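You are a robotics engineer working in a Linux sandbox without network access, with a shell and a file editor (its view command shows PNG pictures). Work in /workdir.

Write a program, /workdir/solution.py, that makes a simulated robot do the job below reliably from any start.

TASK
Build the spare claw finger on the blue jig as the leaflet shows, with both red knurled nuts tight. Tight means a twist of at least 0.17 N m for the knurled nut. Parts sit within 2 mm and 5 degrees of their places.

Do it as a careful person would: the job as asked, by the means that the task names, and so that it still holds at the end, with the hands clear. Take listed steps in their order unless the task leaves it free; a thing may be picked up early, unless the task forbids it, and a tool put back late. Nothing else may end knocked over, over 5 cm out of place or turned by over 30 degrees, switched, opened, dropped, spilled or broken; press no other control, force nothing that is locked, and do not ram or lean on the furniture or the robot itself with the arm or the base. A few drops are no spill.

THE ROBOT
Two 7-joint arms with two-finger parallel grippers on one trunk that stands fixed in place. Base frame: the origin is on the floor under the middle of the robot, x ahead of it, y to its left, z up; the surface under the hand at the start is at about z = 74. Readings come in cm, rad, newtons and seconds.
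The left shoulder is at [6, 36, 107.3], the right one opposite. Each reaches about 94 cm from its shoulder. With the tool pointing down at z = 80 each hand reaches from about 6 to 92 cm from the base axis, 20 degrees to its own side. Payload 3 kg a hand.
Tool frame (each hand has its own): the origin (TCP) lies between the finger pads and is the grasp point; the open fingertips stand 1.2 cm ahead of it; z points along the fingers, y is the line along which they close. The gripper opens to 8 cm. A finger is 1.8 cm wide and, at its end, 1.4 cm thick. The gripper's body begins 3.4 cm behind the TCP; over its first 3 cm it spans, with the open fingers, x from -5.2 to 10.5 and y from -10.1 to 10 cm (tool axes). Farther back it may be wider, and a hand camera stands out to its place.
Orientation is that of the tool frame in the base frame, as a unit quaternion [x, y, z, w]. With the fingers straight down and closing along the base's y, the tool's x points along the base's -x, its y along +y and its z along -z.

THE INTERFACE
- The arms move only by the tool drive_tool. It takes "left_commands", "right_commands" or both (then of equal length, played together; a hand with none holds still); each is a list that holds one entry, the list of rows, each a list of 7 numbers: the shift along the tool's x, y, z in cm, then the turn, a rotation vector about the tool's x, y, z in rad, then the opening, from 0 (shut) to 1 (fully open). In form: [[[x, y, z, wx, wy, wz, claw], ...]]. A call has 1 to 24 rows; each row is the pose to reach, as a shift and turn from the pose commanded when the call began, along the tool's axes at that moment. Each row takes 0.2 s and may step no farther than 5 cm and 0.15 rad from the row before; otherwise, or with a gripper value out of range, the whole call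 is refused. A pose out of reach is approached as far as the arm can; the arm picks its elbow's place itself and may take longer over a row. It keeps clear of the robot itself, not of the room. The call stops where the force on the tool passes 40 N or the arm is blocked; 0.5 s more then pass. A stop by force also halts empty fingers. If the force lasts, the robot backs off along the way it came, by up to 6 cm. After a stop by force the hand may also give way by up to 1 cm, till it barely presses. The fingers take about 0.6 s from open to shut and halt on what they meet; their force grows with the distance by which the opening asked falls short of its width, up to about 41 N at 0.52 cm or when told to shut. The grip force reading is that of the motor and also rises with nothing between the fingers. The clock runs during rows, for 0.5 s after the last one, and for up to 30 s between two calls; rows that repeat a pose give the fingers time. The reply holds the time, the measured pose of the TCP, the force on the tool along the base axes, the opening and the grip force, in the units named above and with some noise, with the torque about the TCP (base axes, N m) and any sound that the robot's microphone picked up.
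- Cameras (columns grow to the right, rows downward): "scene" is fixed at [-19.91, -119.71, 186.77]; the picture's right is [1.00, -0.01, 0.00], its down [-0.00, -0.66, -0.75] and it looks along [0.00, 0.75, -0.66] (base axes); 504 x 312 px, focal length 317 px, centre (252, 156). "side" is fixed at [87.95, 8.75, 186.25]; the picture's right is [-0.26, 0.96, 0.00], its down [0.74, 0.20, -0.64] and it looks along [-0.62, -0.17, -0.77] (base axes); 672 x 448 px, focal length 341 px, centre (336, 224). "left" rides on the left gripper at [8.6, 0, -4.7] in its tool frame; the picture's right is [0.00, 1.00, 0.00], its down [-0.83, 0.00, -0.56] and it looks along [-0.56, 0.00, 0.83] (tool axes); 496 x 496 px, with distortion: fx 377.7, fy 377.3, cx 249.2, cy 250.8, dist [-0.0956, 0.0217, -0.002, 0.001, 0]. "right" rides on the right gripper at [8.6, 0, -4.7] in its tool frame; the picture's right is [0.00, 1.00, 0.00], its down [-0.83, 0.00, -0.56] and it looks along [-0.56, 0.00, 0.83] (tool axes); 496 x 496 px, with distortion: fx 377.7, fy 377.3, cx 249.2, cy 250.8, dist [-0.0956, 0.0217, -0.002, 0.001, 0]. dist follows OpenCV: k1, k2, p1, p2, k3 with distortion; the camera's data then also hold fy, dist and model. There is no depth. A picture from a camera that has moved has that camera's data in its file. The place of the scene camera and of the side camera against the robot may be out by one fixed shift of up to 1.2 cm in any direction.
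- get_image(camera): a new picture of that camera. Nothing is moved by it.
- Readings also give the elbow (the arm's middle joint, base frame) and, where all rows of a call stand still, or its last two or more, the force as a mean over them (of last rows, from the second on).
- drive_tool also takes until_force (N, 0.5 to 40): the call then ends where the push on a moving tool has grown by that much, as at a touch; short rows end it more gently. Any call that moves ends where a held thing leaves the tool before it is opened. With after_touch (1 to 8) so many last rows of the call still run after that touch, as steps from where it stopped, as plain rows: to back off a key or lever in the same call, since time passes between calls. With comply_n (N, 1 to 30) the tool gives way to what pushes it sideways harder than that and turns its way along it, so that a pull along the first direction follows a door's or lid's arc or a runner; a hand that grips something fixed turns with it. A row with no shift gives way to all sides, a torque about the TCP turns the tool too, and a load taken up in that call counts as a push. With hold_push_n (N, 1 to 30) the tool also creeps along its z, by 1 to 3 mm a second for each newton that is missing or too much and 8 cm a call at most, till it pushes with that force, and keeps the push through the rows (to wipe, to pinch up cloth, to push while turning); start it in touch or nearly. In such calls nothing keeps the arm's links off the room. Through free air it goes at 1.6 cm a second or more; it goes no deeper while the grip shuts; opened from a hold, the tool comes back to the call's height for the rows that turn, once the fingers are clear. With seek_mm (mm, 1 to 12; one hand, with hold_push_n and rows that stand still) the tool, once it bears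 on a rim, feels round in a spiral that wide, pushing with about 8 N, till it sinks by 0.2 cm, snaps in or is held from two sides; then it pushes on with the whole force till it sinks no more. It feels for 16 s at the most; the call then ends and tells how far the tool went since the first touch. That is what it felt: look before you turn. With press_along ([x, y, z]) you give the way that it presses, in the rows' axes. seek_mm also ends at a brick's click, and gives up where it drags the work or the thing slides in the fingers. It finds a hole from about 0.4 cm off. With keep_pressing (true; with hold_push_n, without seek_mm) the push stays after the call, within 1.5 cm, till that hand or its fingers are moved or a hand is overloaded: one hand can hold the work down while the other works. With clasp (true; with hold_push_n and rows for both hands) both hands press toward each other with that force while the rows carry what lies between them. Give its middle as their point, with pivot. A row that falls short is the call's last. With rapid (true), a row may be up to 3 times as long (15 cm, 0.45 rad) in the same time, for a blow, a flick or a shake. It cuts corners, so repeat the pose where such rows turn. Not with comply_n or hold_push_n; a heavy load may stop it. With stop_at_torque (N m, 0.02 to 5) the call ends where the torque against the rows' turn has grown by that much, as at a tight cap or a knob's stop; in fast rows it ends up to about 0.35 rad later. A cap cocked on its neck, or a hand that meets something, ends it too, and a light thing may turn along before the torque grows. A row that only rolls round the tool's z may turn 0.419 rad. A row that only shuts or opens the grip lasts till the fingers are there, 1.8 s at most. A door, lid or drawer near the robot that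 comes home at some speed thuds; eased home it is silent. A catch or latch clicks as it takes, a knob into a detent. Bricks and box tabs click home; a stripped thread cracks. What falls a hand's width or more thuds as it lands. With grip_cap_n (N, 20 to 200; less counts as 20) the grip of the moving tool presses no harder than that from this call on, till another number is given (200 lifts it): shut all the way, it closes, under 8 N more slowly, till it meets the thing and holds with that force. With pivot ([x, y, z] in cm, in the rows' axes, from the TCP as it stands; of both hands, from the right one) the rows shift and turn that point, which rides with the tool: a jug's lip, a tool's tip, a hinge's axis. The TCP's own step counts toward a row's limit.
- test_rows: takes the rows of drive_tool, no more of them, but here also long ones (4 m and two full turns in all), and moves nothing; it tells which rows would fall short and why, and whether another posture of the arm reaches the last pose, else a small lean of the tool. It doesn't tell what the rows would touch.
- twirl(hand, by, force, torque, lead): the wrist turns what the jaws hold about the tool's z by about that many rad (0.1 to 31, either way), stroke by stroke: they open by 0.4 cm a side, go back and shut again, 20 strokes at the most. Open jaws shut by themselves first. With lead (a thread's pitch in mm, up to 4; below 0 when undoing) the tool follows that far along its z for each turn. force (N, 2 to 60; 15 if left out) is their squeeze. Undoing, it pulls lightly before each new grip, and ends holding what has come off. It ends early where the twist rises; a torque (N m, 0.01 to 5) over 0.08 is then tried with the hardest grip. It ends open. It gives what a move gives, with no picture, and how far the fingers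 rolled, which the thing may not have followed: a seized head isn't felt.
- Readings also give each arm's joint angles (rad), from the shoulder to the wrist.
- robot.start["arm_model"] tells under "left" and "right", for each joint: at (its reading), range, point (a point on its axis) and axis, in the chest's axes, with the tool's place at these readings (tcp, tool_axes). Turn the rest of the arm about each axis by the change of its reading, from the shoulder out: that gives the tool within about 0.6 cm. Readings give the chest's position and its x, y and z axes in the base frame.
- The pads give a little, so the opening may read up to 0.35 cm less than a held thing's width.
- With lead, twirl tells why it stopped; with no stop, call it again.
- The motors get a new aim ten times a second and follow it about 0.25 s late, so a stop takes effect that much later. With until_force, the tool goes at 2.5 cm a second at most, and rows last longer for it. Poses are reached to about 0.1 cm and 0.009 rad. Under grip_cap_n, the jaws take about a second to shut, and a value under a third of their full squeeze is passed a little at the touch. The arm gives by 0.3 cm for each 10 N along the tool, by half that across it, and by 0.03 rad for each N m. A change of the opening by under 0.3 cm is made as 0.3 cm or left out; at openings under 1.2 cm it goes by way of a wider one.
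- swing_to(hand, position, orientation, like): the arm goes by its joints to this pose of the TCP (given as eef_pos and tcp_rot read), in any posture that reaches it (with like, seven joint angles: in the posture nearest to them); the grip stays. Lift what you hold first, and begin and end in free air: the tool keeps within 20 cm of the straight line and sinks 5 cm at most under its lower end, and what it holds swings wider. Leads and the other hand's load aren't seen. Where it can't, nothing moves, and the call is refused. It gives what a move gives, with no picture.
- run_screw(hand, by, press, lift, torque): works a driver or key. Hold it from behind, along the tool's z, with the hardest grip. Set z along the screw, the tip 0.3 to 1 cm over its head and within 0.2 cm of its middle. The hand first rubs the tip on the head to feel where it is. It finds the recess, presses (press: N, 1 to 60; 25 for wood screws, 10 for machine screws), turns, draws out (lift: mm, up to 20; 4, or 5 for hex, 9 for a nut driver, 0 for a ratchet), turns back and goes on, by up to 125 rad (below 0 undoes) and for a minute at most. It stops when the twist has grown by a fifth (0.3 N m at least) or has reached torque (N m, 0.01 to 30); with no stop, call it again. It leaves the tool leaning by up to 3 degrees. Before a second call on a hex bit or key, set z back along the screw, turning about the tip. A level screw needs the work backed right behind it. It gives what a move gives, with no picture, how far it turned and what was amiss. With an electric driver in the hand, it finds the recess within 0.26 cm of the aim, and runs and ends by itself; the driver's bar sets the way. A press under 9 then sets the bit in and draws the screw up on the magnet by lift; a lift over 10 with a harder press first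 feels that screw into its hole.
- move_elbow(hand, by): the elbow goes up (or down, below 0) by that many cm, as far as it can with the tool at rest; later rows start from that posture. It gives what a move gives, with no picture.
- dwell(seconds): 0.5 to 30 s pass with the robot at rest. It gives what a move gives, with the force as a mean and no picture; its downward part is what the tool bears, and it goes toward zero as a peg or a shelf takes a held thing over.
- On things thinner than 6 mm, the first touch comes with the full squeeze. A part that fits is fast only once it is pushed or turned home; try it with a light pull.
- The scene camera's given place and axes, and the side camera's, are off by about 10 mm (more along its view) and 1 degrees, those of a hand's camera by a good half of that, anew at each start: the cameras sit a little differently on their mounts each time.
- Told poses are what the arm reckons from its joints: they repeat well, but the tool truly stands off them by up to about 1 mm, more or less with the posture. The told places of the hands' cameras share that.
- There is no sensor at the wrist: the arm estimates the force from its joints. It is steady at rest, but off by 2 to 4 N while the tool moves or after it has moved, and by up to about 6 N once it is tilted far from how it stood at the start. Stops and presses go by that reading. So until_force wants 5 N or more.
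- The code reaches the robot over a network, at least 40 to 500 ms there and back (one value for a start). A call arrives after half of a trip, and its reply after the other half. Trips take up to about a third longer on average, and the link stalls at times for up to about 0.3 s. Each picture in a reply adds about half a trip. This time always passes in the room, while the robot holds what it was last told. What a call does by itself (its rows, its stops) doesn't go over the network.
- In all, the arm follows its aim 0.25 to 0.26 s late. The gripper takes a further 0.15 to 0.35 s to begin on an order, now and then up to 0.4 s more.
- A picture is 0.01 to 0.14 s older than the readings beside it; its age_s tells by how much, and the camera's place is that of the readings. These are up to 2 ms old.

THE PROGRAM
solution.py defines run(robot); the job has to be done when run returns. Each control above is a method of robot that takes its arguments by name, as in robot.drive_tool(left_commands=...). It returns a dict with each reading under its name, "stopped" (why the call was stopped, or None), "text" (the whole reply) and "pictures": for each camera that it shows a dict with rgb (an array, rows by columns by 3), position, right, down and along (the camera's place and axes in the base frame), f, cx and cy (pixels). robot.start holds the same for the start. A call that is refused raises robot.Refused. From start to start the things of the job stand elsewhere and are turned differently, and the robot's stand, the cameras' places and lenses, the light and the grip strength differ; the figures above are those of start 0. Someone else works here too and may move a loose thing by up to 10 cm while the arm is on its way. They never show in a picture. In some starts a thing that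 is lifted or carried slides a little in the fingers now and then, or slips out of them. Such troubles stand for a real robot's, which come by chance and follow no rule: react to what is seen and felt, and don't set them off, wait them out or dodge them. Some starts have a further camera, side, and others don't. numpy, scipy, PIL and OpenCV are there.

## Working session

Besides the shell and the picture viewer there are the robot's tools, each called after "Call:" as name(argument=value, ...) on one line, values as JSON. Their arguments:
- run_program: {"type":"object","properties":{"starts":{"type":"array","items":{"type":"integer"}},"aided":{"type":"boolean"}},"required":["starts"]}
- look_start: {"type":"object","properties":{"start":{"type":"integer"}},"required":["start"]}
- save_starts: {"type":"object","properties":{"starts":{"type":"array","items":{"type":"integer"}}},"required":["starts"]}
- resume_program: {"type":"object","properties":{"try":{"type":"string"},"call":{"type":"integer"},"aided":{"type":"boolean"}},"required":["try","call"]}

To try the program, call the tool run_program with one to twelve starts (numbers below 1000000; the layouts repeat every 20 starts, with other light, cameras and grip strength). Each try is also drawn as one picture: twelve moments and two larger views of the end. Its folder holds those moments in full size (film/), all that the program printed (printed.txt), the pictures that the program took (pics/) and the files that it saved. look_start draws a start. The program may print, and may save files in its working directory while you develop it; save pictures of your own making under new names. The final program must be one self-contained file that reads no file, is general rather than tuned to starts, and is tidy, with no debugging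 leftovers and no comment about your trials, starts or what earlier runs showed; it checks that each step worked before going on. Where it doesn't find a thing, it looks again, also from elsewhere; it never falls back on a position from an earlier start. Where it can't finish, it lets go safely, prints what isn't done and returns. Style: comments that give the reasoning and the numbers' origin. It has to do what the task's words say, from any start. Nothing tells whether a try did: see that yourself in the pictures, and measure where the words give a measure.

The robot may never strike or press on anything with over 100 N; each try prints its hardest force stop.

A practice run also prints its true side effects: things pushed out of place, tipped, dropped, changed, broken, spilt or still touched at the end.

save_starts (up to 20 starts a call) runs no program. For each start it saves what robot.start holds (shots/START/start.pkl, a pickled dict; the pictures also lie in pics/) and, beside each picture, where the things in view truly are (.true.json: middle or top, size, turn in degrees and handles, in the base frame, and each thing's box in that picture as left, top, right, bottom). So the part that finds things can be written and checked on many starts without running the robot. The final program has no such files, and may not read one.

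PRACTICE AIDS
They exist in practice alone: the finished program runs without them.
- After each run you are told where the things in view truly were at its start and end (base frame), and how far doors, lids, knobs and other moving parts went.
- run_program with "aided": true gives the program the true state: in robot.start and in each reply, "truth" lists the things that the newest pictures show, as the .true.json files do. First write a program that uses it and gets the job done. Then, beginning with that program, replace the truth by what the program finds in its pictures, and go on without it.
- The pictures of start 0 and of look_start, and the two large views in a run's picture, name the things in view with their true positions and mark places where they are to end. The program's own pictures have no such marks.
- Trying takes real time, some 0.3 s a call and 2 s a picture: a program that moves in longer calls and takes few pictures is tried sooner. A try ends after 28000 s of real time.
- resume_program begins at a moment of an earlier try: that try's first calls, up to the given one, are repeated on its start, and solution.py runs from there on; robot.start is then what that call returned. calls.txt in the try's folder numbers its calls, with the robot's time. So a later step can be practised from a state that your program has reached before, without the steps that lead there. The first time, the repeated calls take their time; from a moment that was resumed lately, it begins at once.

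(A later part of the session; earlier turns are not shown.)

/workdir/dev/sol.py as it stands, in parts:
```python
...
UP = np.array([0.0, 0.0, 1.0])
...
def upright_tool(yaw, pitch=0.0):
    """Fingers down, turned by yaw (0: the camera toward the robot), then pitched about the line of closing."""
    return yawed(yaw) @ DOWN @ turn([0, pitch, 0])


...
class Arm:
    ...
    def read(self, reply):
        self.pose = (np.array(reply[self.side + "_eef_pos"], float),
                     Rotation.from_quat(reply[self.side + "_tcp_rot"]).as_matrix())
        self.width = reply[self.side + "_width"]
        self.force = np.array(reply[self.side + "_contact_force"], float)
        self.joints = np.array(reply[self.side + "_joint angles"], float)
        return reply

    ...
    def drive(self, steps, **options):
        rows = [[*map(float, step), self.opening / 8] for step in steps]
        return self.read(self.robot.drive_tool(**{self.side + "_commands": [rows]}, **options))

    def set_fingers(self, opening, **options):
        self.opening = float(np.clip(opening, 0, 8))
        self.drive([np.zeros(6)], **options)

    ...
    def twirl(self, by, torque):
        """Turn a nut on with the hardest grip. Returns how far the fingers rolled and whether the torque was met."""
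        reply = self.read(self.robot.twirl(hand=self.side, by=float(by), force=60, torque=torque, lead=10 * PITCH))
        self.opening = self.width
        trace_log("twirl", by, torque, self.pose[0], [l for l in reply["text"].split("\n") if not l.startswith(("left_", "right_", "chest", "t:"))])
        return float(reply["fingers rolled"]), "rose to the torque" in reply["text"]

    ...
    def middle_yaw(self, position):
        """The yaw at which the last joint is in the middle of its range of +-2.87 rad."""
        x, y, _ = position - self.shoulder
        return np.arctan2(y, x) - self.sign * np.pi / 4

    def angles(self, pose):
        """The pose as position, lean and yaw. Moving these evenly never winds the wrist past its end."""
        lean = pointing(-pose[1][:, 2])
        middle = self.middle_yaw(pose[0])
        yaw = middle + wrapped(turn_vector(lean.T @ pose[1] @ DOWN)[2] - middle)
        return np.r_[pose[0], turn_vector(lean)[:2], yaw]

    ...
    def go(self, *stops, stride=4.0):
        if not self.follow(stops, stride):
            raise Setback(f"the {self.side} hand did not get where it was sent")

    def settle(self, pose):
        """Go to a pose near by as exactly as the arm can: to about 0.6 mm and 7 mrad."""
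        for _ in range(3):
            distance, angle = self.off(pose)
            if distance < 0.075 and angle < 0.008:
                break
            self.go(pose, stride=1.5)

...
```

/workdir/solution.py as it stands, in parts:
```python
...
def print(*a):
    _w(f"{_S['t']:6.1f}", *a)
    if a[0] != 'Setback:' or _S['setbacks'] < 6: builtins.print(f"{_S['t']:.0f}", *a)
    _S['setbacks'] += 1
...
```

Call:
run_program(starts=[37,38,51,55,45,43,48,54,53,59], aided=true)

```text
start 37: the program ran to its end; ended at 1741 s after 673 calls; force stops 0; side effects: none; picture: runs/024_start37/film.png
truly, at the start (base frame, cm): finger plate middle [51.6, 29.3, 76.3], turned -90.0 degrees; black spacer middle [58.7, -28.7, 76.1], turned -142.0 degrees; finger plate middle [60.0, 29.3, 76.3], turned -90.0 degrees; black spacer middle [59.2, -33.8, 75.0], turned 144.0 degrees; pivot bushing middle [60.4, -17.1, 75.4], turned 34.0 degrees; grip roller middle [54.0, -27.6, 76.4], turned 45.0 degrees; knurled nut middle [40.6, -26.5, 75.0], turned -23.0 degrees; knurled nut middle [40.5, -18.1, 75.0], turned -23.0 degrees; bolt board middle [50.5, -22.5, 75.1], turned -90.0 degrees; plate board middle [55.9, 28.9, 75.0], turned -90.0 degrees; finger jig middle [53.5, 2.0, 75.2], turned -90.0 degrees; claw finger leaflet middle [86.3, 2.5, 87.3], turned -104.0 degrees; towel middle [81.2, -31.3, 76.4], its own corners [[86.4, -32.1, 74.1], [89.2, -24.0, 76.4], [85.7, -24.7, 76.6], [70.8, -37.6, 74.1]], 22% lying open; team t-shirt middle [78.5, 40.8, 76.6], its own corners (two of the hem, then the upper outer ends) [[84.0, 43.1, 74.6], [81.4, 38.5, 74.2], [77.6, 44.2, 74.1], [78.6, 26.2, 74.7]], the middle of its top edge [74.5, 37.0, 74.2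], 20% lying open
truly, at the end (base frame, cm): hex bolt middle [54.3, -5.5, 78.0], turned 83.0 degrees; finger plate middle [53.0, 2.5, 79.0], turned -90.0 degrees; hex bolt middle [54.5, 7.8, 78.0], turned -158.0 degrees; finger plate middle [53.0, 2.5, 76.6], turned -90.0 degrees; black spacer middle [54.5, 7.8, 77.8], turned -148.0 degrees; pivot bushing middle [51.7, 10.6, 77.8], turned 39.0 degrees; grip roller middle [51.9, -4.8, 77.8], turned 43.0 degrees; knurled nut middle [54.5, 7.8, 79.9], turned -122.0 degrees; knurled nut middle [54.3, -5.5, 79.9], turned -42.0 degrees; finger jig middle [53.5, 2.1, 75.2], turned -90.0 degrees; plate board middle [55.9, 28.9, 75.0], turned -90.0 degrees; folded team t-shirt middle [48.9, 57.7, 77.1], turned -89.0 degrees; folded team t-shirt middle [49.8, 58.2, 75.0], turned -91.0 degrees; claw finger leaflet middle [86.3, 2.5, 87.3], turned -104.0 degrees; bolt board middle [50.5, -22.5, 75.1], turned -90.0 degrees; team t-shirt middle [78.5, 40.8, 76.6], its own corners (two of the hem, then the upper outer ends) [[84.0, 43.1, 74.6], [81.4, 38.5, 74.2], [77.6, 44.2, 74.1], [78.6, 26.2, 74.7]], the middle of its top edge [74.5, 37.0, 74.2], 20% lying open
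cut at [0, 1, 2, 3, 4, 5, 6, 7, 8]

start 38: the program ran to its end; ended at 1820 s after 609 calls; force stops 0; side effects: none; picture: runs/024_start38/film.png
truly, at the start (base frame, cm): finger plate middle [48.7, 34.7, 76.3], turned -101.0 degrees; black spacer middle [54.6, -25.7, 76.1], turned -73.0 degrees; hex bolt middle [53.8, -8.3, 77.1], turned 139.0 degrees; finger plate middle [57.0, 33.1, 76.3], turned -101.0 degrees; black spacer middle [66.2, -24.4, 75.0], turned -14.0 degrees; pivot bushing middle [60.7, -9.0, 75.4], turned 78.0 degrees; grip roller middle [50.6, -17.2, 76.7], turned -91.0 degrees; knurled nut middle [49.1, -5.2, 74.7], turned -87.0 degrees; knurled nut middle [52.5, -22.1, 75.8], turned -30.0 degrees; bolt board middle [50.6, -17.2, 75.1], turned -91.0 degrees; plate board middle [52.9, 33.4, 75.0], turned -101.0 degrees; claw finger leaflet middle [76.3, 7.8, 87.3], turned -91.0 degrees; team t-shirt middle [78.5, 45.8, 76.6], its own corners (two of the hem, then the upper outer ends) [[84.0, 48.1, 74.6], [81.4, 43.5, 74.2], [77.6, 49.2, 74.1], [78.6, 31.2, 74.7]], the middle of its top edge [74.5, 42.0, 74.2], 20% lying open; finger jig middle [53.5, 7.0, 75.2], turned -90.0 degrees; towel middle [81.2, -26.3, 76.4], its own corners [[86.3, -27.1, 74.1], [89.2, -19.0, 76.4], [85.7, -19.7, 76.6], [70.8, -32.6, 74.1]], 22% lying open
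truly, at the end (base frame, cm): hex bolt middle [54.0, -0.5, 78.0], turned -103.0 degrees; finger plate middle [53.0, 7.5, 79.0], turned -93.0 degrees; black spacer middle [53.9, -0.5, 77.8], turned 1.0 degrees; hex bolt middle [54.7, 12.8, 78.0], turned 148.0 degrees; finger plate middle [53.0, 7.6, 76.6], turned -92.0 degrees; pivot bushing middle [52.1, 15.7, 77.8], turned -86.0 degrees; grip roller middle [51.6, 0.3, 77.8], turned -75.0 degrees; knurled nut middle [49.1, -5.2, 74.7], turned -87.0 degrees; knurled nut middle [54.0, -0.5, 79.9], turned -84.0 degrees; finger jig middle [53.4, 7.1, 75.2], turned -92.0 degrees; bolt board middle [50.6, -17.2, 75.1], turned -91.0 degrees; claw finger leaflet middle [76.3, 7.8, 87.3], turned -91.0 degrees; folded team t-shirt middle [48.9, 62.7, 77.1], turned -89.0 degrees; plate board middle [52.9, 33.4, 75.0], turned -101.0 degrees; folded team t-shirt middle [49.8, 63.2, 75.0], turned -91.0 degrees; towel middle [81.2, -26.3, 76.4], its own corners [[86.3, -27.1, 74.1], [89.2, -19.0, 76.4], [85.7, -19.7, 76.6], [70.8, -32.6, 74.1]], 22% lying open
724 Setback: the nut does not get tight
906 Setback: the nut does not get tight
1093 Setback: the nut does not get tight
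1276 Setback: the nut does not get tight
1455 Setback: the nut does not get tight
1637 Setback: the nut does not get tight
cut at [0, 1, 2, 3, 4, 5, 6, 7]

start 51: the program ran to its end; ended at 1864 s after 637 calls; force stops 0; side effects: none; picture: runs/024_start51/film.png
truly, at the start (base frame, cm): finger plate middle [51.4, 33.6, 76.3], turned -88.0 degrees; black spacer middle [55.9, -25.4, 76.1], turned 154.0 degrees; hex bolt middle [67.8, -5.6, 74.9], turned -82.0 degrees; finger plate middle [59.8, 33.8, 76.3], turned -88.0 degrees; black spacer middle [61.2, -32.5, 75.0], turned -61.0 degrees; pivot bushing middle [63.8, -21.1, 76.5], turned -88.0 degrees; grip roller middle [49.3, -16.9, 75.3], turned -98.0 degrees; knurled nut middle [53.7, -12.8, 75.8], turned -85.0 degrees; knurled nut middle [54.6, -17.1, 75.8], turned 10.0 degrees; plate board middle [55.7, 33.3, 75.0], turned -88.0 degrees; finger jig middle [63.5, 7.0, 75.2], turned -90.0 degrees; bolt board middle [59.9, -17.9, 75.1], turned -85.0 degrees; towel middle [91.2, -26.3, 76.4], its own corners [[96.3, -27.1, 74.1], [99.2, -19.0, 76.4], [95.7, -19.7, 76.6], [80.8, -32.6, 74.1]], 22% lying open
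truly, at the end (base frame, cm): hex bolt middle [64.7, 12.6, 78.0], turned 29.0 degrees; finger plate middle [63.1, 7.4, 79.0], turned -92.0 degrees; hex bolt middle [64.2, -0.7, 78.0], turned 140.0 degrees; finger plate middle [63.1, 7.4, 76.6], turned -91.0 degrees; pivot bushing middle [62.0, 15.5, 77.8], turned -86.0 degrees; grip roller middle [61.8, 0.1, 77.8], turned -87.0 degrees; knurled nut middle [64.2, -0.7, 79.9], turned -130.0 degrees; knurled nut middle [54.6, -17.1, 75.8], turned 10.0 degrees; finger jig middle [63.5, 7.0, 75.2], turned -91.0 degrees; bolt board middle [59.9, -17.9, 75.1], turned -85.0 degrees; plate board middle [55.7, 33.3, 75.0], turned -88.0 degrees; folded team t-shirt middle [58.9, 62.7, 77.1], turned -89.0 degrees; claw finger leaflet middle [96.2, 5.8, 87.3], turned -87.0 degrees; folded team t-shirt middle [59.8, 63.2, 75.0], turned -91.0 degrees; towel middle [91.2, -26.3, 76.4], its own corners [[96.3, -27.1, 74.1], [99.2, -19.0, 76.4], [95.7, -19.7, 76.6], [80.8, -32.6, 74.1]], 22% lying open
1019 Setback: the nut does not get tight
1225 Setback: the nut does not get tight
1426 Setback: the nut does not get tight
1650 Setback: the nut does not get tight
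1864 Setback: the nut does not get tight
cut at [0, 1, 2, 3, 4, 5, 6, 7]

start 55: the program ran to its end; ended at 997 s after 544 calls; force stops 0; side effects: none; picture: runs/024_start55/film.png
truly, at the start (base frame, cm): finger plate middle [55.2, 33.3, 76.3], turned -94.0 degrees; black spacer middle [48.5, -29.1, 75.0], turned -106.0 degrees; finger plate middle [63.6, 32.7, 76.3], turned -94.0 degrees; black spacer middle [48.6, -23.5, 76.1], turned 145.0 degrees; knurled nut middle [47.9, -19.5, 75.8], turned -72.0 degrees; knurled nut middle [58.4, -21.9, 75.8], turned -111.0 degrees; plate board middle [59.5, 32.6, 75.0], turned -94.0 degrees; finger jig middle [58.5, 7.0, 75.2], turned -90.0 degrees; bolt board middle [55.5, -17.5, 75.1], turned -90.0 degrees; claw finger leaflet middle [90.2, 6.8, 87.3], turned -79.0 degrees; towel middle [86.2, -26.3, 76.4], its own corners [[91.3, -27.2, 74.1], [94.1, -19.0, 76.4], [90.7, -19.7, 76.6], [75.8, -32.6, 74.1]], 22% lying open; team t-shirt middle [83.5, 45.8, 76.6], its own corners (two of the hem, then the upper outer ends) [[89.0, 48.1, 74.6], [86.4, 43.4, 74.2], [82.6, 49.2, 74.1], [83.7, 31.2, 74.7]], the middle of its top edge [79.5, 42.0, 74.2], 20% lying open
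truly, at the end (base frame, cm): hex bolt middle [59.3, -0.6, 78.0], turned 30.0 degrees; finger plate middle [55.2, 33.3, 76.3], turned -94.0 degrees; black spacer middle [48.5, -29.1, 75.0], turned -106.0 degrees; hex bolt middle [53.2, 14.3, 74.9], turned 46.0 degrees; finger plate middle [63.6, 32.7, 76.3], turned -94.0 degrees; black spacer middle [48.6, -23.5, 76.1], turned 145.0 degrees; pivot bushing middle [43.8, -14.0, 74.8], turned 90.0 degrees; grip roller middle [51.5, -12.0, 76.2], turned 89.0 degrees; knurled nut middle [47.9, -19.5, 75.8], turned -72.0 degrees; knurled nut middle [58.4, -21.9, 75.8], turned -111.0 degrees; folded team t-shirt middle [54.0, 62.7, 77.1], turned -89.0 degrees; folded team t-shirt middle [54.8, 63.2, 75.0], turned -91.0 degrees; bolt board middle [55.5, -17.5, 75.1], turned -90.0 degrees; plate board middle [59.5, 32.6, 75.0], turned -94.0 degrees
141 Setback: the fingers cannot get at the bolt
178 Setback: the fingers cannot get at the bolt
222 Setback: the fingers cannot get at the bolt
262 Setback: the fingers cannot get at the bolt
310 Setback: the fingers cannot get at the bolt
348 Setback: the fingers cannot get at the bolt
996 Not done: bolt, plate, spacer, spacer, roller, bushing, plate, nut, nut

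start 45: the program ran to its end; ended at 1421 s after 632 calls; force stops 0; side effects: none; picture: runs/024_start45/film.png
truly, at the start (base frame, cm): hex bolt middle [60.2, -6.1, 76.0], turned -50.0 degrees; finger plate middle [48.4, 46.9, 76.3], turned -113.0 degrees; black spacer middle [57.3, -16.1, 76.1], turned 78.0 degrees; hex bolt middle [61.2, 3.6, 74.4], turned -23.0 degrees; finger plate middle [56.1, 43.7, 76.3], turned -113.0 degrees; pivot bushing middle [45.8, -11.1, 76.5], turned 98.0 degrees; grip roller middle [54.0, -9.3, 76.5], turned -158.0 degrees; knurled nut middle [40.1, 0.2, 75.0], turned 153.0 degrees; knurled nut middle [47.1, 2.4, 75.0], turned 62.0 degrees; plate board middle [52.2, 44.9, 75.0], turned -113.0 degrees; finger jig middle [53.5, 17.0, 75.2], turned -90.0 degrees; bolt board middle [50.5, -7.5, 75.1], turned -90.0 degrees; towel middle [81.2, -16.3, 76.4], its own corners [[86.3, -17.2, 74.1], [89.1, -9.0, 76.4], [85.7, -9.7, 76.6], [70.8, -22.6, 74.1]], 22% lying open; claw finger leaflet middle [80.0, 18.1, 87.3], turned -80.0 degrees; team t-shirt middle [78.5, 55.8, 76.6], its own corners (two of the hem, then the upper outer ends) [[84.0, 58.1, 74.6], [81.4, 53.4, 74.2], [77.6, 59.2, 74.1], [78.7, 41.2, 74.7]], the middle of its top edge [74.5, 52.0, 74.2], 20% lying open; folded team t-shirt middle [49.0, 72.7, 77.1], turned -89.0 degrees
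truly, at the end (base frame, cm): hex bolt middle [54.3, 9.4, 78.0], turned -36.0 degrees; finger plate middle [53.0, 17.4, 79.0], turned -90.0 degrees; black spacer middle [54.3, 9.4, 77.8], turned 94.0 degrees; hex bolt middle [54.5, 22.7, 78.0], turned -32.0 degrees; finger plate middle [53.0, 17.4, 76.6], turned -90.0 degrees; black spacer middle [54.5, 22.7, 77.8], turned 79.0 degrees; pivot bushing middle [51.7, 25.5, 77.8], turned 105.0 degrees; grip roller middle [51.9, 10.1, 77.8], turned 11.0 degrees; knurled nut middle [54.3, 9.4, 79.9], turned 126.0 degrees; knurled nut middle [54.5, 22.7, 79.9], turned 14.0 degrees; folded team t-shirt middle [49.0, 72.7, 77.1], turned -89.0 degrees; plate board middle [51.8, 45.0, 75.0], turned -113.0 degrees; folded team t-shirt middle [49.8, 73.2, 75.0], turned -91.0 degrees; bolt board middle [50.5, -7.5, 75.1], turned -90.0 degrees; team t-shirt middle [78.5, 55.8, 76.6], its own corners (two of the hem, then the upper outer ends) [[84.0, 58.1, 74.6], [81.4, 53.4, 74.2], [77.6, 59.2, 74.1], [78.7, 41.2, 74.7]], the middle of its top edge [74.5, 52.0, 74.2], 20% lying open
646 Setback: the bushing does not go in
792 Setback: the plate does not go over the bolts
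1421 The finger is built and both nuts are tight.

start 43: the program ran to its end; ended at 1138 s after 638 calls; force stops 0; side effects: none; picture: runs/024_start43/film.png
truly, at the start (base frame, cm): hex bolt middle [67.0, -16.9, 74.4], turned -91.0 degrees; finger plate middle [54.8, 29.8, 76.3], turned -98.0 degrees; black spacer middle [44.4, -31.3, 75.0], turned -66.0 degrees; hex bolt middle [67.1, -25.8, 74.4], turned 165.0 degrees; finger plate middle [63.2, 28.7, 76.3], turned -98.0 degrees; black spacer middle [47.8, -33.0, 75.0], turned -77.0 degrees; pivot bushing middle [46.7, -14.4, 76.5], turned 7.0 degrees; grip roller middle [58.6, -23.7, 76.4], turned -13.0 degrees; knurled nut middle [47.0, -26.7, 75.8], turned 142.0 degrees; knurled nut middle [50.8, -18.6, 75.8], turned -143.0 degrees; bolt board middle [55.5, -22.5, 75.1], turned -90.0 degrees; finger jig middle [58.5, 2.0, 75.2], turned -90.0 degrees; plate board middle [59.1, 28.8, 75.0], turned -98.0 degrees; claw finger leaflet middle [91.1, 1.2, 87.3], turned -80.0 degrees; team t-shirt middle [83.5, 40.8, 76.6], its own corners (two of the hem, then the upper outer ends) [[89.0, 43.1, 74.6], [86.4, 38.5, 74.2], [82.6, 44.2, 74.1], [83.6, 26.2, 74.7]], the middle of its top edge [79.5, 37.0, 74.2], 20% lying open
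truly, at the end (base frame, cm): hex bolt middle [67.0, -16.9, 74.4], turned -91.0 degrees; finger plate middle [54.8, 29.8, 76.3], turned -98.0 degrees; black spacer middle [44.4, -31.3, 75.0], turned -66.0 degrees; hex bolt middle [59.3, -5.6, 78.0], turned -28.0 degrees; finger plate middle [63.2, 28.7, 76.3], turned -98.0 degrees; black spacer middle [47.8, -33.0, 75.0], turned -77.0 degrees; pivot bushing middle [46.7, -14.4, 76.5], turned 7.0 degrees; grip roller middle [58.6, -23.7, 76.4], turned -13.0 degrees; knurled nut middle [47.0, -26.7, 75.8], turned 142.0 degrees; knurled nut middle [50.8, -18.6, 75.8], turned -143.0 degrees; folded team t-shirt middle [53.9, 57.7, 77.1], turned -89.0 degrees; folded team t-shirt middle [54.8, 58.2, 75.0], turned -91.0 degrees; bolt board middle [55.5, -22.5, 75.1], turned -90.0 degrees; plate board middle [59.1, 28.8, 75.0], turned -98.0 degrees
75 Setback: the fingers cannot get at the bolt
112 Setback: the fingers cannot get at the bolt
161 Setback: the fingers cannot get at the bolt
309 Setback: the fingers cannot get at the bolt
344 Setback: the fingers cannot get at the bolt
393 Setback: the fingers cannot get at the bolt
1138 Not done: bolt, plate, spacer, spacer, roller, bushing, plate, nut, nut

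start 48: the program ran to its end; ended at 1840 s after 664 calls; force stops 0; side effects: none; picture: runs/024_start48/film.png
truly, at the start (base frame, cm): hex bolt middle [59.0, 1.7, 77.1], turned 74.0 degrees; finger plate middle [50.0, 45.1, 76.3], turned -89.0 degrees; finger plate middle [58.4, 45.2, 76.3], turned -89.0 degrees; black spacer middle [58.1, -21.6, 75.0], turned -2.0 degrees; grip roller middle [55.3, -6.7, 76.4], turned 107.0 degrees; knurled nut middle [48.5, 4.6, 74.7], turned 39.0 degrees; towel middle [81.2, -16.3, 76.4], its own corners [[86.3, -17.2, 74.1], [89.1, -9.0, 76.4], [85.7, -9.7, 76.6], [70.8, -22.6, 74.1]], 22% lying open; bolt board middle [52.2, -6.8, 75.1], turned -81.0 degrees; finger jig middle [53.5, 17.0, 75.2], turned -90.0 degrees; plate board middle [54.3, 44.7, 75.0], turned -89.0 degrees; claw finger leaflet middle [82.2, 17.2, 87.3], turned -105.0 degrees
truly, at the end (base frame, cm): hex bolt middle [54.7, 22.6, 78.0], turned 89.0 degrees; finger plate middle [53.1, 17.4, 79.0], turned -91.0 degrees; black spacer middle [54.2, 9.3, 77.8], turned -116.0 degrees; hex bolt middle [54.2, 9.3, 78.0], turned -101.0 degrees; finger plate middle [53.1, 17.4, 76.6], turned -91.0 degrees; pivot bushing middle [52.0, 25.5, 77.8], turned 146.0 degrees; grip roller middle [51.8, 10.1, 77.8], turned 114.0 degrees; knurled nut middle [54.2, 9.3, 79.9], turned -154.0 degrees; knurled nut middle [48.5, 4.6, 74.7], turned 39.0 degrees; finger jig middle [53.5, 17.0, 75.2], turned -91.0 degrees; bolt board middle [52.2, -6.9, 75.1], turned -81.0 degrees; folded team t-shirt middle [49.0, 72.7, 77.1], turned -89.0 degrees; claw finger leaflet middle [82.2, 17.2, 87.3], turned -105.0 degrees; plate board middle [54.3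, 44.7, 75.0], turned -89.0 degrees; folded team t-shirt middle [49.8, 73.2, 75.0], turned -91.0 degrees; towel middle [81.2, -16.3, 76.4], its own corners [[86.3, -17.2, 74.1], [89.1, -9.0, 76.4], [85.7, -9.7, 76.6], [70.8, -22.6, 74.1]], 22% lying open
280 Setback: the spacer does not go in
924 Setback: the nut does not get tight
1102 Setback: the nut does not get tight
1278 Setback: the nut does not get tight
1464 Setback: the nut does not get tight
1655 Setback: the nut does not get tight
cut at [0, 1, 2, 3, 4, 5, 6, 7]

start 54: the program ran to its end; ended at 1825 s after 642 calls; force stops 0; side effects: none; picture: runs/024_start54/film.png
truly, at the start (base frame, cm): hex bolt middle [59.2, -8.2, 76.0], turned -78.0 degrees; finger plate middle [49.6, 34.3, 76.3], turned -69.0 degrees; black spacer middle [42.4, -23.6, 75.0], turned -85.0 degrees; hex bolt middle [51.3, -20.7, 77.1], turned -111.0 degrees; finger plate middle [57.5, 37.3, 76.3], turned -69.0 degrees; black spacer middle [58.3, -31.7, 75.0], turned 100.0 degrees; pivot bushing middle [45.1, -10.8, 76.5], turned -97.0 degrees; grip roller middle [56.3, -16.2, 76.5], turned -118.0 degrees; knurled nut middle [49.1, -13.9, 75.8], turned 92.0 degrees; knurled nut middle [47.1, -20.3, 75.8], turned -145.0 degrees; bolt board middle [52.7, -17.5, 75.1], turned -94.0 degrees; plate board middle [53.8, 35.4, 75.0], turned -69.0 degrees; finger jig middle [53.5, 7.0, 75.2], turned -90.0 degrees; claw finger leaflet middle [85.3, 7.0, 87.3], turned -96.0 degrees; team t-shirt middle [78.5, 45.8, 76.6], its own corners (two of the hem, then the upper outer ends) [[84.0, 48.1, 74.6], [81.4, 43.5, 74.2], [77.6, 49.2, 74.1], [78.6, 31.2, 74.7]], the middle of its top edge [74.5, 42.0, 74.2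], 20% lying open; towel middle [81.2, -26.3, 76.4], its own corners [[86.3, -27.1, 74.1], [89.2, -19.0, 76.4], [85.7, -19.7, 76.6], [70.8, -32.6, 74.1]], 22% lying open
truly, at the end (base frame, cm): hex bolt middle [54.7, 12.7, 78.0], turned -92.0 degrees; finger plate middle [53.1, 7.5, 79.0], turned -92.0 degrees; hex bolt middle [54.0, -0.6, 78.0], turned -102.0 degrees; finger plate middle [53.0, 7.5, 76.6], turned -92.0 degrees; black spacer middle [54.0, -0.6, 77.8], turned 95.0 degrees; pivot bushing middle [52.0, 15.6, 77.8], turned -108.0 degrees; grip roller middle [51.6, 0.2, 77.8], turned 57.0 degrees; knurled nut middle [54.0, -0.6, 79.9], turned 7.0 degrees; finger jig middle [53.5, 7.0, 75.2], turned -92.0 degrees; bolt board middle [52.7, -17.6, 75.1], turned -94.0 degrees; folded team t-shirt middle [48.9, 62.7, 77.1], turned -89.0 degrees; plate board middle [53.8, 35.4, 75.0], turned -69.0 degrees; folded team t-shirt middle [49.8, 63.2, 75.0], turned -91.0 degrees; claw finger leaflet middle [85.3, 7.0, 87.3], turned -96.0 degrees; towel middle [81.2, -26.3, 76.4], its own corners [[86.3, -27.1, 74.1], [89.2, -19.0, 76.4], [85.7, -19.7, 76.6], [70.8, -32.6, 74.1]], 22% lying open; team t-shirt middle [78.5, 45.8, 76.6], its own corners (two of the hem, then the upper outer ends) [[84.0, 48.1, 74.6], [81.4, 43.5, 74.2], [77.6, 49.2, 74.1], [78.6, 31.2, 74.7]], the middle of its top edge [74.5, 42.0, 74.2], 20% lying open
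750 Setback: the nut does not get tight
925 Setback: the nut does not get tight
1115 Setback: the nut does not get tight
1292 Setback: the nut does not get tight
1469 Setback: the nut does not get tight
1640 Setback: the nut does not get tight
cut at [0, 1, 2, 3, 4, 5, 6, 7]

start 53: the program ran to its end; ended at 1735 s after 656 calls; force stops 0; side effects: none; picture: runs/024_start53/film.png
truly, at the start (base frame, cm): hex bolt middle [60.2, -20.3, 76.0], turned -12.0 degrees; finger plate middle [50.6, 36.2, 76.3], turned -87.0 degrees; finger plate middle [59.0, 36.7, 76.3], turned -87.0 degrees; pivot bushing middle [53.9, -9.9, 76.5], turned -52.0 degrees; grip roller middle [53.3, -16.0, 76.4], turned 156.0 degrees; knurled nut middle [47.2, -7.6, 75.0], turned -112.0 degrees; finger jig middle [53.5, 7.0, 75.2], turned -90.0 degrees; bolt board middle [50.5, -17.5, 75.1], turned -90.0 degrees; towel middle [81.2, -26.3, 76.4], its own corners [[86.3, -27.2, 74.1], [89.1, -19.0, 76.4], [85.7, -19.7, 76.6], [70.8, -32.6, 74.1]], 22% lying open; plate board middle [55.0, 36.0, 75.0], turned -87.0 degrees; claw finger leaflet middle [84.2, 8.1, 87.3], turned -100.0 degrees
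truly, at the end (base frame, cm): hex bolt middle [54.6, 12.7, 78.0], turned -31.0 degrees; finger plate middle [53.1, 7.4, 79.0], turned -91.0 degrees; hex bolt middle [54.2, -0.6, 78.0], turned -160.0 degrees; finger plate middle [53.1, 7.4, 76.6], turned -91.0 degrees; black spacer middle [54.2, -0.6, 77.8], turned 86.0 degrees; pivot bushing middle [51.9, 15.5, 77.8], turned -63.0 degrees; grip roller middle [51.9, 0.1, 77.8], turned 151.0 degrees; knurled nut middle [47.2, -7.6, 75.0], turned -112.0 degrees; knurled nut middle [54.2, -0.6, 79.9], turned -21.0 degrees; finger jig middle [53.5, 7.0, 75.2], turned -91.0 degrees; bolt board middle [50.5, -17.5, 75.1], turned -90.0 degrees; folded team t-shirt middle [49.0, 62.7, 77.1], turned -89.0 degrees; plate board middle [55.0, 36.0, 75.0], turned -87.0 degrees; folded team t-shirt middle [49.8, 63.2, 75.0], turned -91.0 degrees; claw finger leaflet middle [84.2, 8.1, 87.3], turned -100.0 degrees; towel middle [81.2, -26.3, 76.4], its own corners [[86.3, -27.2, 74.1], [89.1, -19.0, 76.4], [85.7, -19.7, 76.6], [70.8, -32.6, 74.1]], 22% lying open
282 Setback: the spacer does not go in
844 Setback: the nut does not get tight
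1027 Setback: the nut does not get tight
1214 Setback: the nut does not get tight
1387 Setback: the nut does not get tight
1562 Setback: the nut does not get tight
cut at [0, 1, 2, 3, 4, 5, 6, 7]

start 59: the program ran to its end; ended at 1025 s after 496 calls; force stops 0; side effects: none; picture: runs/024_start59/film.png
truly, at the start (base frame, cm): hex bolt middle [52.7, -7.5, 77.1], turned -34.0 degrees; finger plate middle [53.3, 39.2, 76.3], turned -69.0 degrees; black spacer middle [53.5, -23.7, 75.0], turned -112.0 degrees; hex bolt middle [63.9, -8.5, 77.1], turned -77.0 degrees; finger plate middle [61.1, 42.3, 76.3], turned -69.0 degrees; black spacer middle [57.3, -25.2, 75.0], turned -23.0 degrees; pivot bushing middle [49.7, -10.1, 76.5], turned 6.0 degrees; grip roller middle [44.3, -12.2, 75.1], turned -90.0 degrees; knurled nut middle [58.6, -13.7, 75.8], turned -113.0 degrees; knurled nut middle [65.5, -16.4, 74.9], turned 86.0 degrees; bolt board middle [55.5, -12.5, 75.1], turned -90.0 degrees; plate board middle [57.5, 40.4, 75.0], turned -69.0 degrees; finger jig middle [58.5, 12.0, 75.2], turned -90.0 degrees; claw finger leaflet middle [93.1, 13.2, 87.3], turned -98.0 degrees; team t-shirt middle [83.5, 50.8, 76.6], its own corners (two of the hem, then the upper outer ends) [[89.0, 53.1, 74.6], [86.4, 48.4, 74.2], [82.6, 54.2, 74.1], [83.7, 36.2, 74.7]], the middle of its top edge [79.5, 47.0, 74.2], 20% lying open; towel middle [86.2, -21.3, 76.4], its own corners [[91.3, -22.2, 74.1], [94.1, -14.0, 76.4], [90.7, -14.7, 76.6], [75.8, -27.6, 74.1]], 22% lying open
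truly, at the end (base frame, cm): hex bolt middle [59.3, 4.4, 78.0], turned -37.0 degrees; finger plate middle [58.0, 12.4, 79.0], turned -90.0 degrees; black spacer middle [59.5, 17.7, 77.8], turned -22.0 degrees; hex bolt middle [59.5, 17.7, 78.0], turned -98.0 degrees; finger plate middle [58.0, 12.4, 76.6], turned -90.0 degrees; black spacer middle [59.3, 4.4, 77.8], turned -20.0 degrees; pivot bushing middle [56.7, 20.5, 77.8], turned 6.0 degrees; grip roller middle [56.9, 5.1, 77.8], turned -10.0 degrees; knurled nut middle [59.3, 4.4, 79.9], turned -132.0 degrees; knurled nut middle [59.5, 17.7, 79.9], turned 73.0 degrees; folded team t-shirt middle [54.0, 67.7, 77.1], turned -89.0 degrees; plate board middle [57.5, 40.4, 75.0], turned -69.0 degrees; folded team t-shirt middle [54.8, 68.2, 75.0], turned -91.0 degrees; bolt board middle [55.5, -12.5, 75.1], turned -90.0 degrees
1025 The finger is built and both nuts are tight.
```

```bash
cd /workdir/runs; for s in 38 59 37; do echo == $s; grep "twirl" 024_start$s/log.txt | head -12 | cut -c1-230; done; grep -h twirl 024*/log.txt | sed 's/.*\] \[//; s/[0-9.]\+/N/g' | sort | uniq -c
```

```text
== 38
 519.1 twirl: 15.00 0.25 [54.26 -0.63 81.07] ['fingers rolled: 14.992', 'strokes: 6'] 
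 578.9 twirl: 15.00 0.25 [54.21 -0.59 80.91] ['fingers rolled: 14.992', 'strokes: 6'] 
 619.3 twirl: 9.10 0.25 [54.12 -0.5  80.83] ['fingers rolled: 9.093', 'strokes: 4'] 
 641.1 twirl: 4.00 0.25 [54.28 -0.62 80.72] ['fingers rolled: 3.997', 'strokes: 2'] 
 662.5 twirl: 4.00 0.25 [54.25 -0.49 80.79] ['fingers rolled: 3.997', 'strokes: 2'] 
 685.8 twirl: 4.00 0.25 [54.26 -0.54 80.78] ['fingers rolled: 3.997', 'strokes: 2'] 
 704.2 twirl: 4.00 0.25 [54.19 -0.55 80.73] ['fingers rolled: 3.997', 'strokes: 2'] 
 723.8 twirl: 4.00 0.25 [54.23 -0.45 80.77] ['fingers rolled: 3.997', 'strokes: 2'] 
 771.2 twirl: 5.99 0.25 [54.18 -0.52 80.85] ['fingers rolled: 5.986', 'strokes: 3'] 
 787.6 twirl: 4.00 0.25 [54.21 -0.54 80.75] ['fingers rolled: 3.997', 'strokes: 2'] 
 806.7 twirl: 4.00 0.25 [54.16 -0.57 80.75] ['fingers rolled: 3.997', 'strokes: 2'] 
 825.2 twirl: 4.00 0.25 [54.2  -0.57 80.78] ['fingers rolled: 3.997', 'strokes: 2'] 
== 59
 628.7 twirl: 15.00 0.25 [59.25  4.37 81.14] ['fingers rolled: 14.992', 'strokes: 6'] 
 690.9 twirl: 15.00 0.25 [59.31  4.47 80.76] ['fingers rolled: 14.992', 'strokes: 6'] 
 726.0 twirl: 9.10 0.25 [59.3   4.44 80.85] ['fingers rolled: 4.974', 'strokes: 4', 'stopped: the twist at the wrist rose to the torque asked for'] 
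 743.6 twirl: 3 0.25 [59.28  4.43 80.72] ['fingers rolled: 0.297', 'strokes: 2', 'stopped: the twist at the wrist rose to the torque asked for'] 
 899.9 twirl: 15.00 0.25 [59.54 17.78 81.12] ['fingers rolled: 14.992', 'strokes: 6'] 
 959.6 twirl: 15.00 0.25 [59.46 17.73 80.79] ['fingers rolled: 14.992', 'strokes: 6'] 
 995.3 twirl: 9.10 0.25 [59.44 17.7  80.71] ['fingers rolled: 5.515', 'strokes: 4', 'stopped: the twist at the wrist rose to the torque asked for'] 
1012.6 twirl: 3 0.25 [59.53 17.68 80.7 ] ['fingers rolled: 0.035', 'strokes: 2', 'stopped: the twist at the wrist rose to the torque asked for'] 
== 37
 719.5 twirl: 15.00 0.25 [54.36 -5.43 81.15] ['fingers rolled: 14.992', 'strokes: 6'] 
 780.1 twirl: 15.00 0.25 [54.29 -5.54 80.91] ['fingers rolled: 14.992', 'strokes: 6'] 
 814.8 twirl: 9.10 0.25 [54.32 -5.56 80.88] ['fingers rolled: 5.166', 'strokes: 4', 'stopped: the twist at the wrist rose to the torque asked for'] 
 832.5 twirl: 3 0.25 [54.35 -5.64 80.81] ['fingers rolled: 0.035', 'strokes: 2', 'stopped: the twist at the wrist rose to the torque asked for'] 
 871.0 twirl: 11.05 0.25 [54.32 -5.58 80.89] ['fingers rolled: 0.035', 'strokes: 2', 'stopped: the twist at the wrist rose to the torque asked for'] 
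 885.5 twirl: 3 0.25 [54.35 -5.57 80.86] ['fingers rolled: 0.035', 'strokes: 2', 'stopped: the twist at the wrist rose to the torque asked for'] 
1072.1 twirl: 15.00 0.25 [54.49  7.75 81.01] ['fingers rolled: 14.992', 'strokes: 6'] 
1136.0 twirl: 15.00 0.25 [54.51  7.77 80.85] ['fingers rolled: 14.992', 'strokes: 6'] 
1173.3 twirl: 9.10 0.25 [54.51  7.7  80.82] ['fingers rolled: 4.712', 'strokes: 4', 'stopped: the twist at the wrist rose to the torque asked for'] 
1189.6 twirl: 3 0.25 [54.47  7.82 80.8 ] ['fingers rolled: 0.035', 'strokes: 2', 'stopped: the twist at the wrist rose to the torque asked for'] 
1230.0 twirl: 11.65 0.25 [54.56  7.74 80.84] ['fingers rolled: 0.035', 'strokes: 2', 'stopped: the twist at the wrist rose to the torque asked for'] 
1244.4 twirl: 3 0.25 [54.5   7.8  80.85] ['fingers rolled: 0.035', 'strokes: 2', 'stopped: the twist at the wrist rose to the torque asked for'] 
     34 'fingers rolled: N', 'strokes: N', 'stopped: the twist at the wrist rose to the torque asked for'] 
    260 'fingers rolled: N', 'strokes: N'] 
```

```bash
cd /workdir/runs; grep -h "sits" 024_start37/log.txt | cut -c1-120 | head -14; for s in 38 51 48 54 53 45 59; do echo $s $(grep -h "sits: nut" 024_start$s/log.txt | head -4 | sed 's/.*sits: nut//; s/y-*[0-9]* t0//'); done; grep "== call" 024_start38/log.txt | cut -c1-140 | sed -n '1,24p'; grep -c swing 024*/log.txt; grep -n "twirl" 024_start38/calls.txt | head -9 | cut -c1-150
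```

```text
 127.5 sits: bolt 0.54 [-0.08  0.11 -0.17] 1.36 | TRUE [-0.01  0.01 -0.02] y94 t0
 204.1 sits: bolt 0.68 [-0.02  0.1  -0.06] 1.46 | TRUE [-0.02  0.   -0.01] y-150 t0
 266.9 sits: plate 0.81 [ 0.03  0.   -0.  ] 0.24 | TRUE [ 0.05  0.14 -0.02] y-90 t0
 327.5 sits: spacer 0.72 [ 0.03 -0.02 -0.06] 2.41 | TRUE [ 0.01 -0.   -0.02] y-142 t0
 389.9 sits: spacer 0.72 [ 0.03 -0.02 -0.09] 1.09 | TRUE [-0.02 -0.   -0.01] y-148 t0
 445.1 sits: roller 0.68 [-0.   -0.04 -0.01] 3.05 | TRUE [ 0.02 -0.02 -0.02] y43 t0
 501.5 sits: bushing 0.73 [ 0.08 -0.05  0.13] 2.14 | TRUE [ 0.07 -0.01 -0.01] y41 t0
 550.1 sits: plate 0.82 [ 0.07  0.03 -0.03] 1.33 | TRUE [ 0.05  0.13 -0.02] y-90 t0
 847.1 sits: nut 0.89 [0.03 0.05 0.11] 2.20 | TRUE [-0.    0.01  0.03] y-43 t0
 899.8 sits: nut 0.89 [0.04 0.05 0.09] 1.66 | TRUE [-0.02 -0.   -0.07] y-42 t0
1205.1 sits: nut 0.89 [-0.02 -0.09  0.12] 1.71 | TRUE [-0.05 -0.15 -0.06] y-123 t0
1259.9 sits: nut 0.89 [-0.   -0.07  0.13] 1.04 | TRUE [-0.06 -0.15 -0.06] y-123 t0
1319.0 sits: nut 0.89 [-0.01 -0.04  0.11] 1.33 | TRUE [-0.05 -0.06 -0.06] y-123 t0
1370.7 sits: nut 0.89 [ 0.01 -0.08  0.13] 1.47 | TRUE [-0.06 -0.06 -0.06] y-122 t0
38 0.87 [0.03 0.02 0.03] 1.50 | TRUE [ 0.06 -0.03 -0.04] 0.87 [-0. 0.02 0.04] 1.21 | TRUE [-0.03 -0.03 -0.04] 0.87 [-0.04 0.02 0.03] 1.27 | TRUE [-0. -0.03 -0.04] 0.86 [-0.04 0.05 0.01] 1.28 | TRUE [-0.08 0.05 -0.04]
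51 0.88 [0.04 0. 0.03] 1.96 | TRUE [-0.02 0.01 -0.04] 0.90 [0.01 0.01 0.05] 1.85 | TRUE [-0.02 0.01 -0.04] 0.89 [-0.02 -0.01 0.03] 2.04 | TRUE [-0.1 0.02 -0.04] 0.89 [-0.04 -0. 0.03] 2.05 | TRUE [-0.07 0.03 -0.04]
48 0.87 [-0.01 0. -0.01] 1.57 | TRUE [-0.02 0.02 -0.05] 0.87 [-0.03 -0. -0.02] 1.42 | TRUE [-0. 0.02 -0.05] 0.86 [-0.02 0.01 -0.02] 1.57 | TRUE [ 0.02 0.02 -0.05] 0.86 [-0.02 -0. -0.02] 1.39 | TRUE [-0.06 0.02 -0.05]
54 0.87 [ 0.01 0.01 -0.01] 1.26 | TRUE [ 0.11 -0.05 -0.05] 0.87 [-0. 0.02 0.01] 1.65 | TRUE [ 0.02 -0.05 -0.05] 0.87 [-0.01 0.03 0. ] 1.72 | TRUE [ 0.04 -0.05 -0.05] 0.87 [-0.02 0.03 -0.01] 1.14 | TRUE [ 0.06 -0.06 -0.05]
53 0.87 [ 0.02 0.03 -0.01] 1.80 | TRUE [ 0.06 0.08 -0.04] 0.87 [0.01 0.01 0. ] 1.71 | TRUE [ 0.06 0.08 -0.04] 0.87 [-0. -0.01 -0.01] 1.63 | TRUE [ 0.06 0.09 -0.04] 0.87 [-0.01 -0. -0.02] 1.60 | TRUE [-0.03 0.09 -0.04]
45 0.89 [ 0.05 -0.05 -0.02] 0.94 | TRUE [ 0.06 -0.05 -0.05] 0.89 [ 0. 0.01 -0.05] 1.93 | TRUE [-0. 0.02 -0.06]
59 0.88 [ 0.05 0.02 -0.01] 2.62 | TRUE [-0. -0.02 -0.05] 0.88 [-0.02 0.03 -0.04] 0.97 | TRUE [-0.04 -0.02 -0.06]
   0.0 == call 0 done 0 [] [ 0.1  0.1  0.   2.  -0.   1.   0.1] [ 0.2 -0.   0.1  2.1  0.   1.   0.3]
   6.1 == call 5 done 0 [] [ 0.4 -0.3  0.4  2.6  0.   0.8  0.8] [ 0.2 -0.5 -0.3  2.8 -0.2  0.8 -1.6]
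  19.5 == call 19 done 0 [] [-0.   0.4  0.6  2.1 -0.3  0.7 -1.5] [ 0.3 -0.4 -0.2  2.8 -0.1  0.8 -1.4]
  36.7 == call 33 done 0 [] [-0.5 -0.4  0.3  2.7  0.1  0.8 -2. ] [ 0.1  0.5  0.6  1.9 -0.4  0.8 -1.4]
  98.1 == call 69 done 0 [0] [-0.5 -0.4  0.3  2.7  0.1  0.8 -2. ] [-0.2  0.8  0.9  2.  -0.8  0.8 -1.9]
 103.2 == call 75 done 1 [] [-0.5 -0.4  0.3  2.7  0.1  0.8 -2. ] [-0.1  0.6  0.7  2.1 -0.6  0.7 -0.8]
 136.9 == call 100 done 1 [1] [-0.5 -0.4  0.3  2.7  0.1  0.8 -2. ] [ 0.1  1.   0.8  1.6 -0.8  1.  -2.1]
 141.8 == call 106 done 2 [] [-0.5 -0.4  0.3  2.7  0.1  0.8 -2. ] [ 0.2  0.8  0.6  1.7 -0.6  0.8 -0.6]
 181.8 == call 137 done 2 [2] [-0.   0.6  0.5  2.1 -0.6  0.6 -0.6] [-0.5 -0.5  0.6  2.8  0.4  0.8 -1.8]
 188.2 == call 144 done 3 [] [ 0.   0.2  0.5  2.3 -0.2  0.6  0.4] [-0.5 -0.5  0.6  2.8  0.4  0.8 -1.8]
 233.1 == call 173 done 3 [3] [-0.3 -0.4  0.   2.7  0.   0.8 -1.9] [-0.3  0.9  1.   2.  -1.   0.9 -1.9]
 239.5 == call 180 done 4 [] [-0.3 -0.4  0.   2.7  0.   0.8 -1.9] [-0.2  0.7  0.8  2.  -0.8  0.7 -0.7]
 284.6 == call 207 done 4 [4] [-0.3 -0.4  0.   2.7  0.   0.8 -1.9] [ 0.1  1.1  0.9  1.6 -1.   1.  -1.9]
 291.9 == call 214 done 5 [] [-0.3 -0.4  0.   2.7  0.   0.8 -1.9] [ 0.1  0.9  0.8  1.7 -0.8  0.9 -0.6]
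 332.3 == call 240 done 5 [5] [-0.3 -0.4  0.   2.7  0.   0.8 -1.9] [-0.2  0.8  0.9  2.  -0.9  0.8 -1.9]
 339.0 == call 247 done 6 [] [-0.3 -0.4  0.   2.7  0.   0.8 -1.9] [-0.2  0.6  0.8  2.1 -0.7  0.7 -0.7]
 373.4 == call 269 done 6 [6] [-0.3 -0.4  0.   2.7  0.   0.8 -1.9] [ 0.1  1.   0.9  1.6 -0.9  1.  -1.8]
 379.9 == call 276 done 7 [] [-0.3 -0.4  0.   2.7  0.   0.8 -1.9] [ 0.2  0.9  0.7  1.7 -0.7  0.9 -0.5]
 409.2 == call 300 done 7 [7] [ 0.3  0.5  0.2  2.1 -0.2  0.5 -0.9] [-0.6 -0.6  0.7  2.8  0.5  0.9 -1.8]
 415.5 == call 307 done 8 [] [ 0.3  0.2  0.2  2.3 -0.1  0.7  0.2] [-0.6 -0.6  0.7  2.8  0.5  0.9 -1.8]
 723.8 == call 365 done 8 [8] [ 0.  -0.4 -0.3  2.7 -0.2  0.8 -1.7] [-1.4 -1.2  2.   1.9  1.3  1.1  1.5]
 905.8 == call 408 done 8 [8] [ 0.  -0.4 -0.3  2.7 -0.2  0.8 -1.7] [-1.4 -1.2  1.9  1.9  1.3  1.1  1.5]
1093.4 == call 449 done 8 [8] [ 0.  -0.4 -0.3  2.7 -0.2  0.8 -1.7] [-1.4 -1.2  2.   1.9  1.3  1.1  1.5]
1275.9 == call 487 done 8 [8] [ 0.  -0.4 -0.3  2.7 -0.2  0.8 -1.7] [-1.4 -1.2  2.   1.9  1.3  1.1  1.5]
024_start37/log.txt:0
024_start38/log.txt:0
024_start43/log.txt:9
024_start45/log.txt:1
024_start48/log.txt:1
024_start51/log.txt:2
024_start53/log.txt:1
024_start54/log.txt:0
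024_start55/log.txt:8
024_start59/log.txt:1
338:338 519.1 s twirl
340:340 578.9 s twirl
343:343 619.3 s twirl
349:349 641.1 s twirl
353:353 662.5 s twirl
359:359 685.8 s twirl
362:362 704.2 s twirl
365:365 723.8 s twirl
383:383 771.2 s twirl
```

```bash
cd /workdir; sed -n '336,352p' runs/024_start38/calls.txt | cut -c1-100; cat dev/sol.py > solution.py; cat >> solution.py <<'E'

def trace_log(*a, **k): pass
def run(robot):
    np.set_printoptions(suppress=True, precision=2, linewidth=200)
    robot.start = dict(robot.dwell(seconds=0.5), arm_model={'left': {'range': 0}, 'right': {'range': 0}})
    arm = Arm(robot, 'right'); arm.opening = 3.3
    at = np.array([54.2, -0.56, 80.78])
    def home(d=1, z=0):
        p = at + UP * z, upright_tool(arm.middle_yaw(at) + d)
        arm.go(p); arm.settle(p)
    def tw(tq, force=60, by=1.5):
        r = arm.read(robot.twirl(hand='right', by=by, force=force, torque=tq, lead=1)); arm.opening = arm.width
        return f"{r['fingers rolled']}/{r['strokes']}{'*' if 'rose' in r['text'] else ''}"
    home()
    r = arm.drive([np.zeros(6)])
    arm.opening = 0; r = arm.drive([np.zeros(6)] * 4); print('grip', r['right_finger_force'], arm.width, arm.joints)
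    arm.set_fingers(3.3)
    for tq in (0.12, 0.17, 0.2, 0.23, 0.26):
        out = []
        for force in (60, 60, 20):
            home(); out.append(tw(tq, force))
        print('twirl', tq, out)
    for shut in (True, False):
        for tq in (0.1, 0.14, 0.17, 0.2, 0.24, 0.3):
            out = []
            for rate in (0.03, 0.03, 0.1):
                arm.set_fingers(3.3); home()
                if shut: arm.set_fingers(0)
                y = arm.angles(arm.pose)[5]
                r = arm.drive([(0, 0, 0, 0, 0, rate * i) for i in range(1, 21)], stop_at_torque=tq)
                out.append(f"{y - arm.angles(arm.pose)[5]:.2f}{'*' if r['stopped'] else ''}")
            print('rows', shut, tq, out)
    arm.set_fingers(3.3)
E
```

```text
336 463.4 s drive_tool
337 464.3 s drive_tool
338 519.1 s twirl
339 524.1 s drive_tool
340 578.9 s twirl
341 583.9 s drive_tool
342 584.7 s drive_tool
343 619.3 s twirl
344 624.7 s drive_tool
345 625.5 s drive_tool
346 626.3 s drive_tool
347 627.1 s drive_tool
348 628.0 s drive_tool
349 641.1 s twirl
350 646.6 s drive_tool
351 649.4 s drive_tool
352 650.2 s drive_tool
```

Call:
resume_program(try="024_start38", call=349)

```text
start 38: the program ran to its end; ended at 1141 s after 188 calls; force stops 0; side effects: none; picture: runs/025_start38/film.png
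truly, at the start (base frame, cm): finger plate middle [48.7, 34.7, 76.3], turned -101.0 degrees; black spacer middle [54.6, -25.7, 76.1], turned -73.0 degrees; hex bolt middle [53.8, -8.3, 77.1], turned 139.0 degrees; finger plate middle [57.0, 33.1, 76.3], turned -101.0 degrees; black spacer middle [66.2, -24.4, 75.0], turned -14.0 degrees; pivot bushing middle [60.7, -9.0, 75.4], turned 78.0 degrees; grip roller middle [50.6, -17.2, 76.7], turned -91.0 degrees; knurled nut middle [49.1, -5.2, 74.7], turned -87.0 degrees; knurled nut middle [52.5, -22.1, 75.8], turned -30.0 degrees; bolt board middle [50.6, -17.2, 75.1], turned -91.0 degrees; plate board middle [52.9, 33.4, 75.0], turned -101.0 degrees; claw finger leaflet middle [76.3, 7.8, 87.3], turned -91.0 degrees; team t-shirt middle [78.5, 45.8, 76.6], its own corners (two of the hem, then the upper outer ends) [[84.0, 48.1, 74.6], [81.4, 43.5, 74.2], [77.6, 49.2, 74.1], [78.6, 31.2, 74.7]], the middle of its top edge [74.5, 42.0, 74.2], 20% lying open; finger jig middle [53.5, 7.0, 75.2], turned -90.0 degrees; towel middle [81.2, -26.3, 76.4], its own corners [[86.3, -27.1, 74.1], [89.2, -19.0, 76.4], [85.7, -19.7, 76.6], [70.8, -32.6, 74.1]], 22% lying open
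truly, at the end (base frame, cm): finger plate middle [53.1, 7.4, 79.0], turned -91.0 degrees; black spacer middle [54.3, -0.6, 77.8], turned 3.0 degrees; finger plate middle [53.0, 7.4, 76.6], turned -90.0 degrees; grip roller middle [51.9, 0.1, 77.8], turned -96.0 degrees; knurled nut middle [49.1, -5.2, 74.7], turned -87.0 degrees; knurled nut middle [54.3, -0.6, 79.9], turned -48.0 degrees; finger jig middle [53.5, 7.0, 75.2], turned -90.0 degrees; bolt board middle [50.6, -17.2, 75.1], turned -91.0 degrees; claw finger leaflet middle [76.3, 7.8, 87.3], turned -91.0 degrees; folded team t-shirt middle [48.9, 62.7, 77.1], turned -89.0 degrees; plate board middle [52.9, 33.4, 75.0], turned -101.0 degrees; folded team t-shirt middle [49.8, 63.2, 75.0], turned -91.0 degrees; towel middle [81.2, -26.3, 76.4], its own corners [[86.3, -27.1, 74.1], [89.2, -19.0, 76.4], [85.7, -19.7, 76.6], [70.8, -32.6, 74.1]], 22% lying open; team t-shirt middle [78.5, 45.8, 76.6], its own corners (two of the hem, then the upper outer ends) [[84.0, 48.1, 74.6], [81.4, 43.5, 74.2], [77.6, 49.2, 74.1], [78.6, 31.2, 74.7]], the middle of its top edge [74.5, 42.0, 74.2], 20% lying open
grip 24.7 2.23 [-1.71 -0.79  2.32  1.97  0.84  0.77 -2.31]
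twirl 0.12 ['0.017/2*', '0.035/2*', '0.035/2*']
twirl 0.17 ['0.035/2*', '0.035/2*', '1.501/3']
twirl 0.2 ['1.501/2', '0.611/2*', '1.501/2']
twirl 0.23 ['1.501/2', '1.501/2', '1.501/2']
twirl 0.26 ['1.501/2', '1.501/2', '1.501/2']
rows True 0.1 ['0.01*', '0.13*', '0.18*']
rows True 0.14 ['0.02*', '0.02*', '0.09*']
rows True 0.17 ['0.03*', '0.07*', '0.07*']
rows True 0.2 ['0.32*', '0.06*', '0.23*']
rows True 0.24 ['0.25*', '0.03*', '2.00']
rows True 0.3 ['0.60', '0.59', '2.00']
rows False 0.1 ['0.13*', '0.60', '2.00']
rows False 0.14 ['0.10*', '0.60', '2.01']
rows False 0.17 ['0.60', '0.60', '2.01']
rows False 0.2 ['0.60', '0.60', '2.00']
rows False 0.24 ['0.60', '0.60', '2.00']
rows False 0.3 ['0.60', '0.60', '2.01']
```

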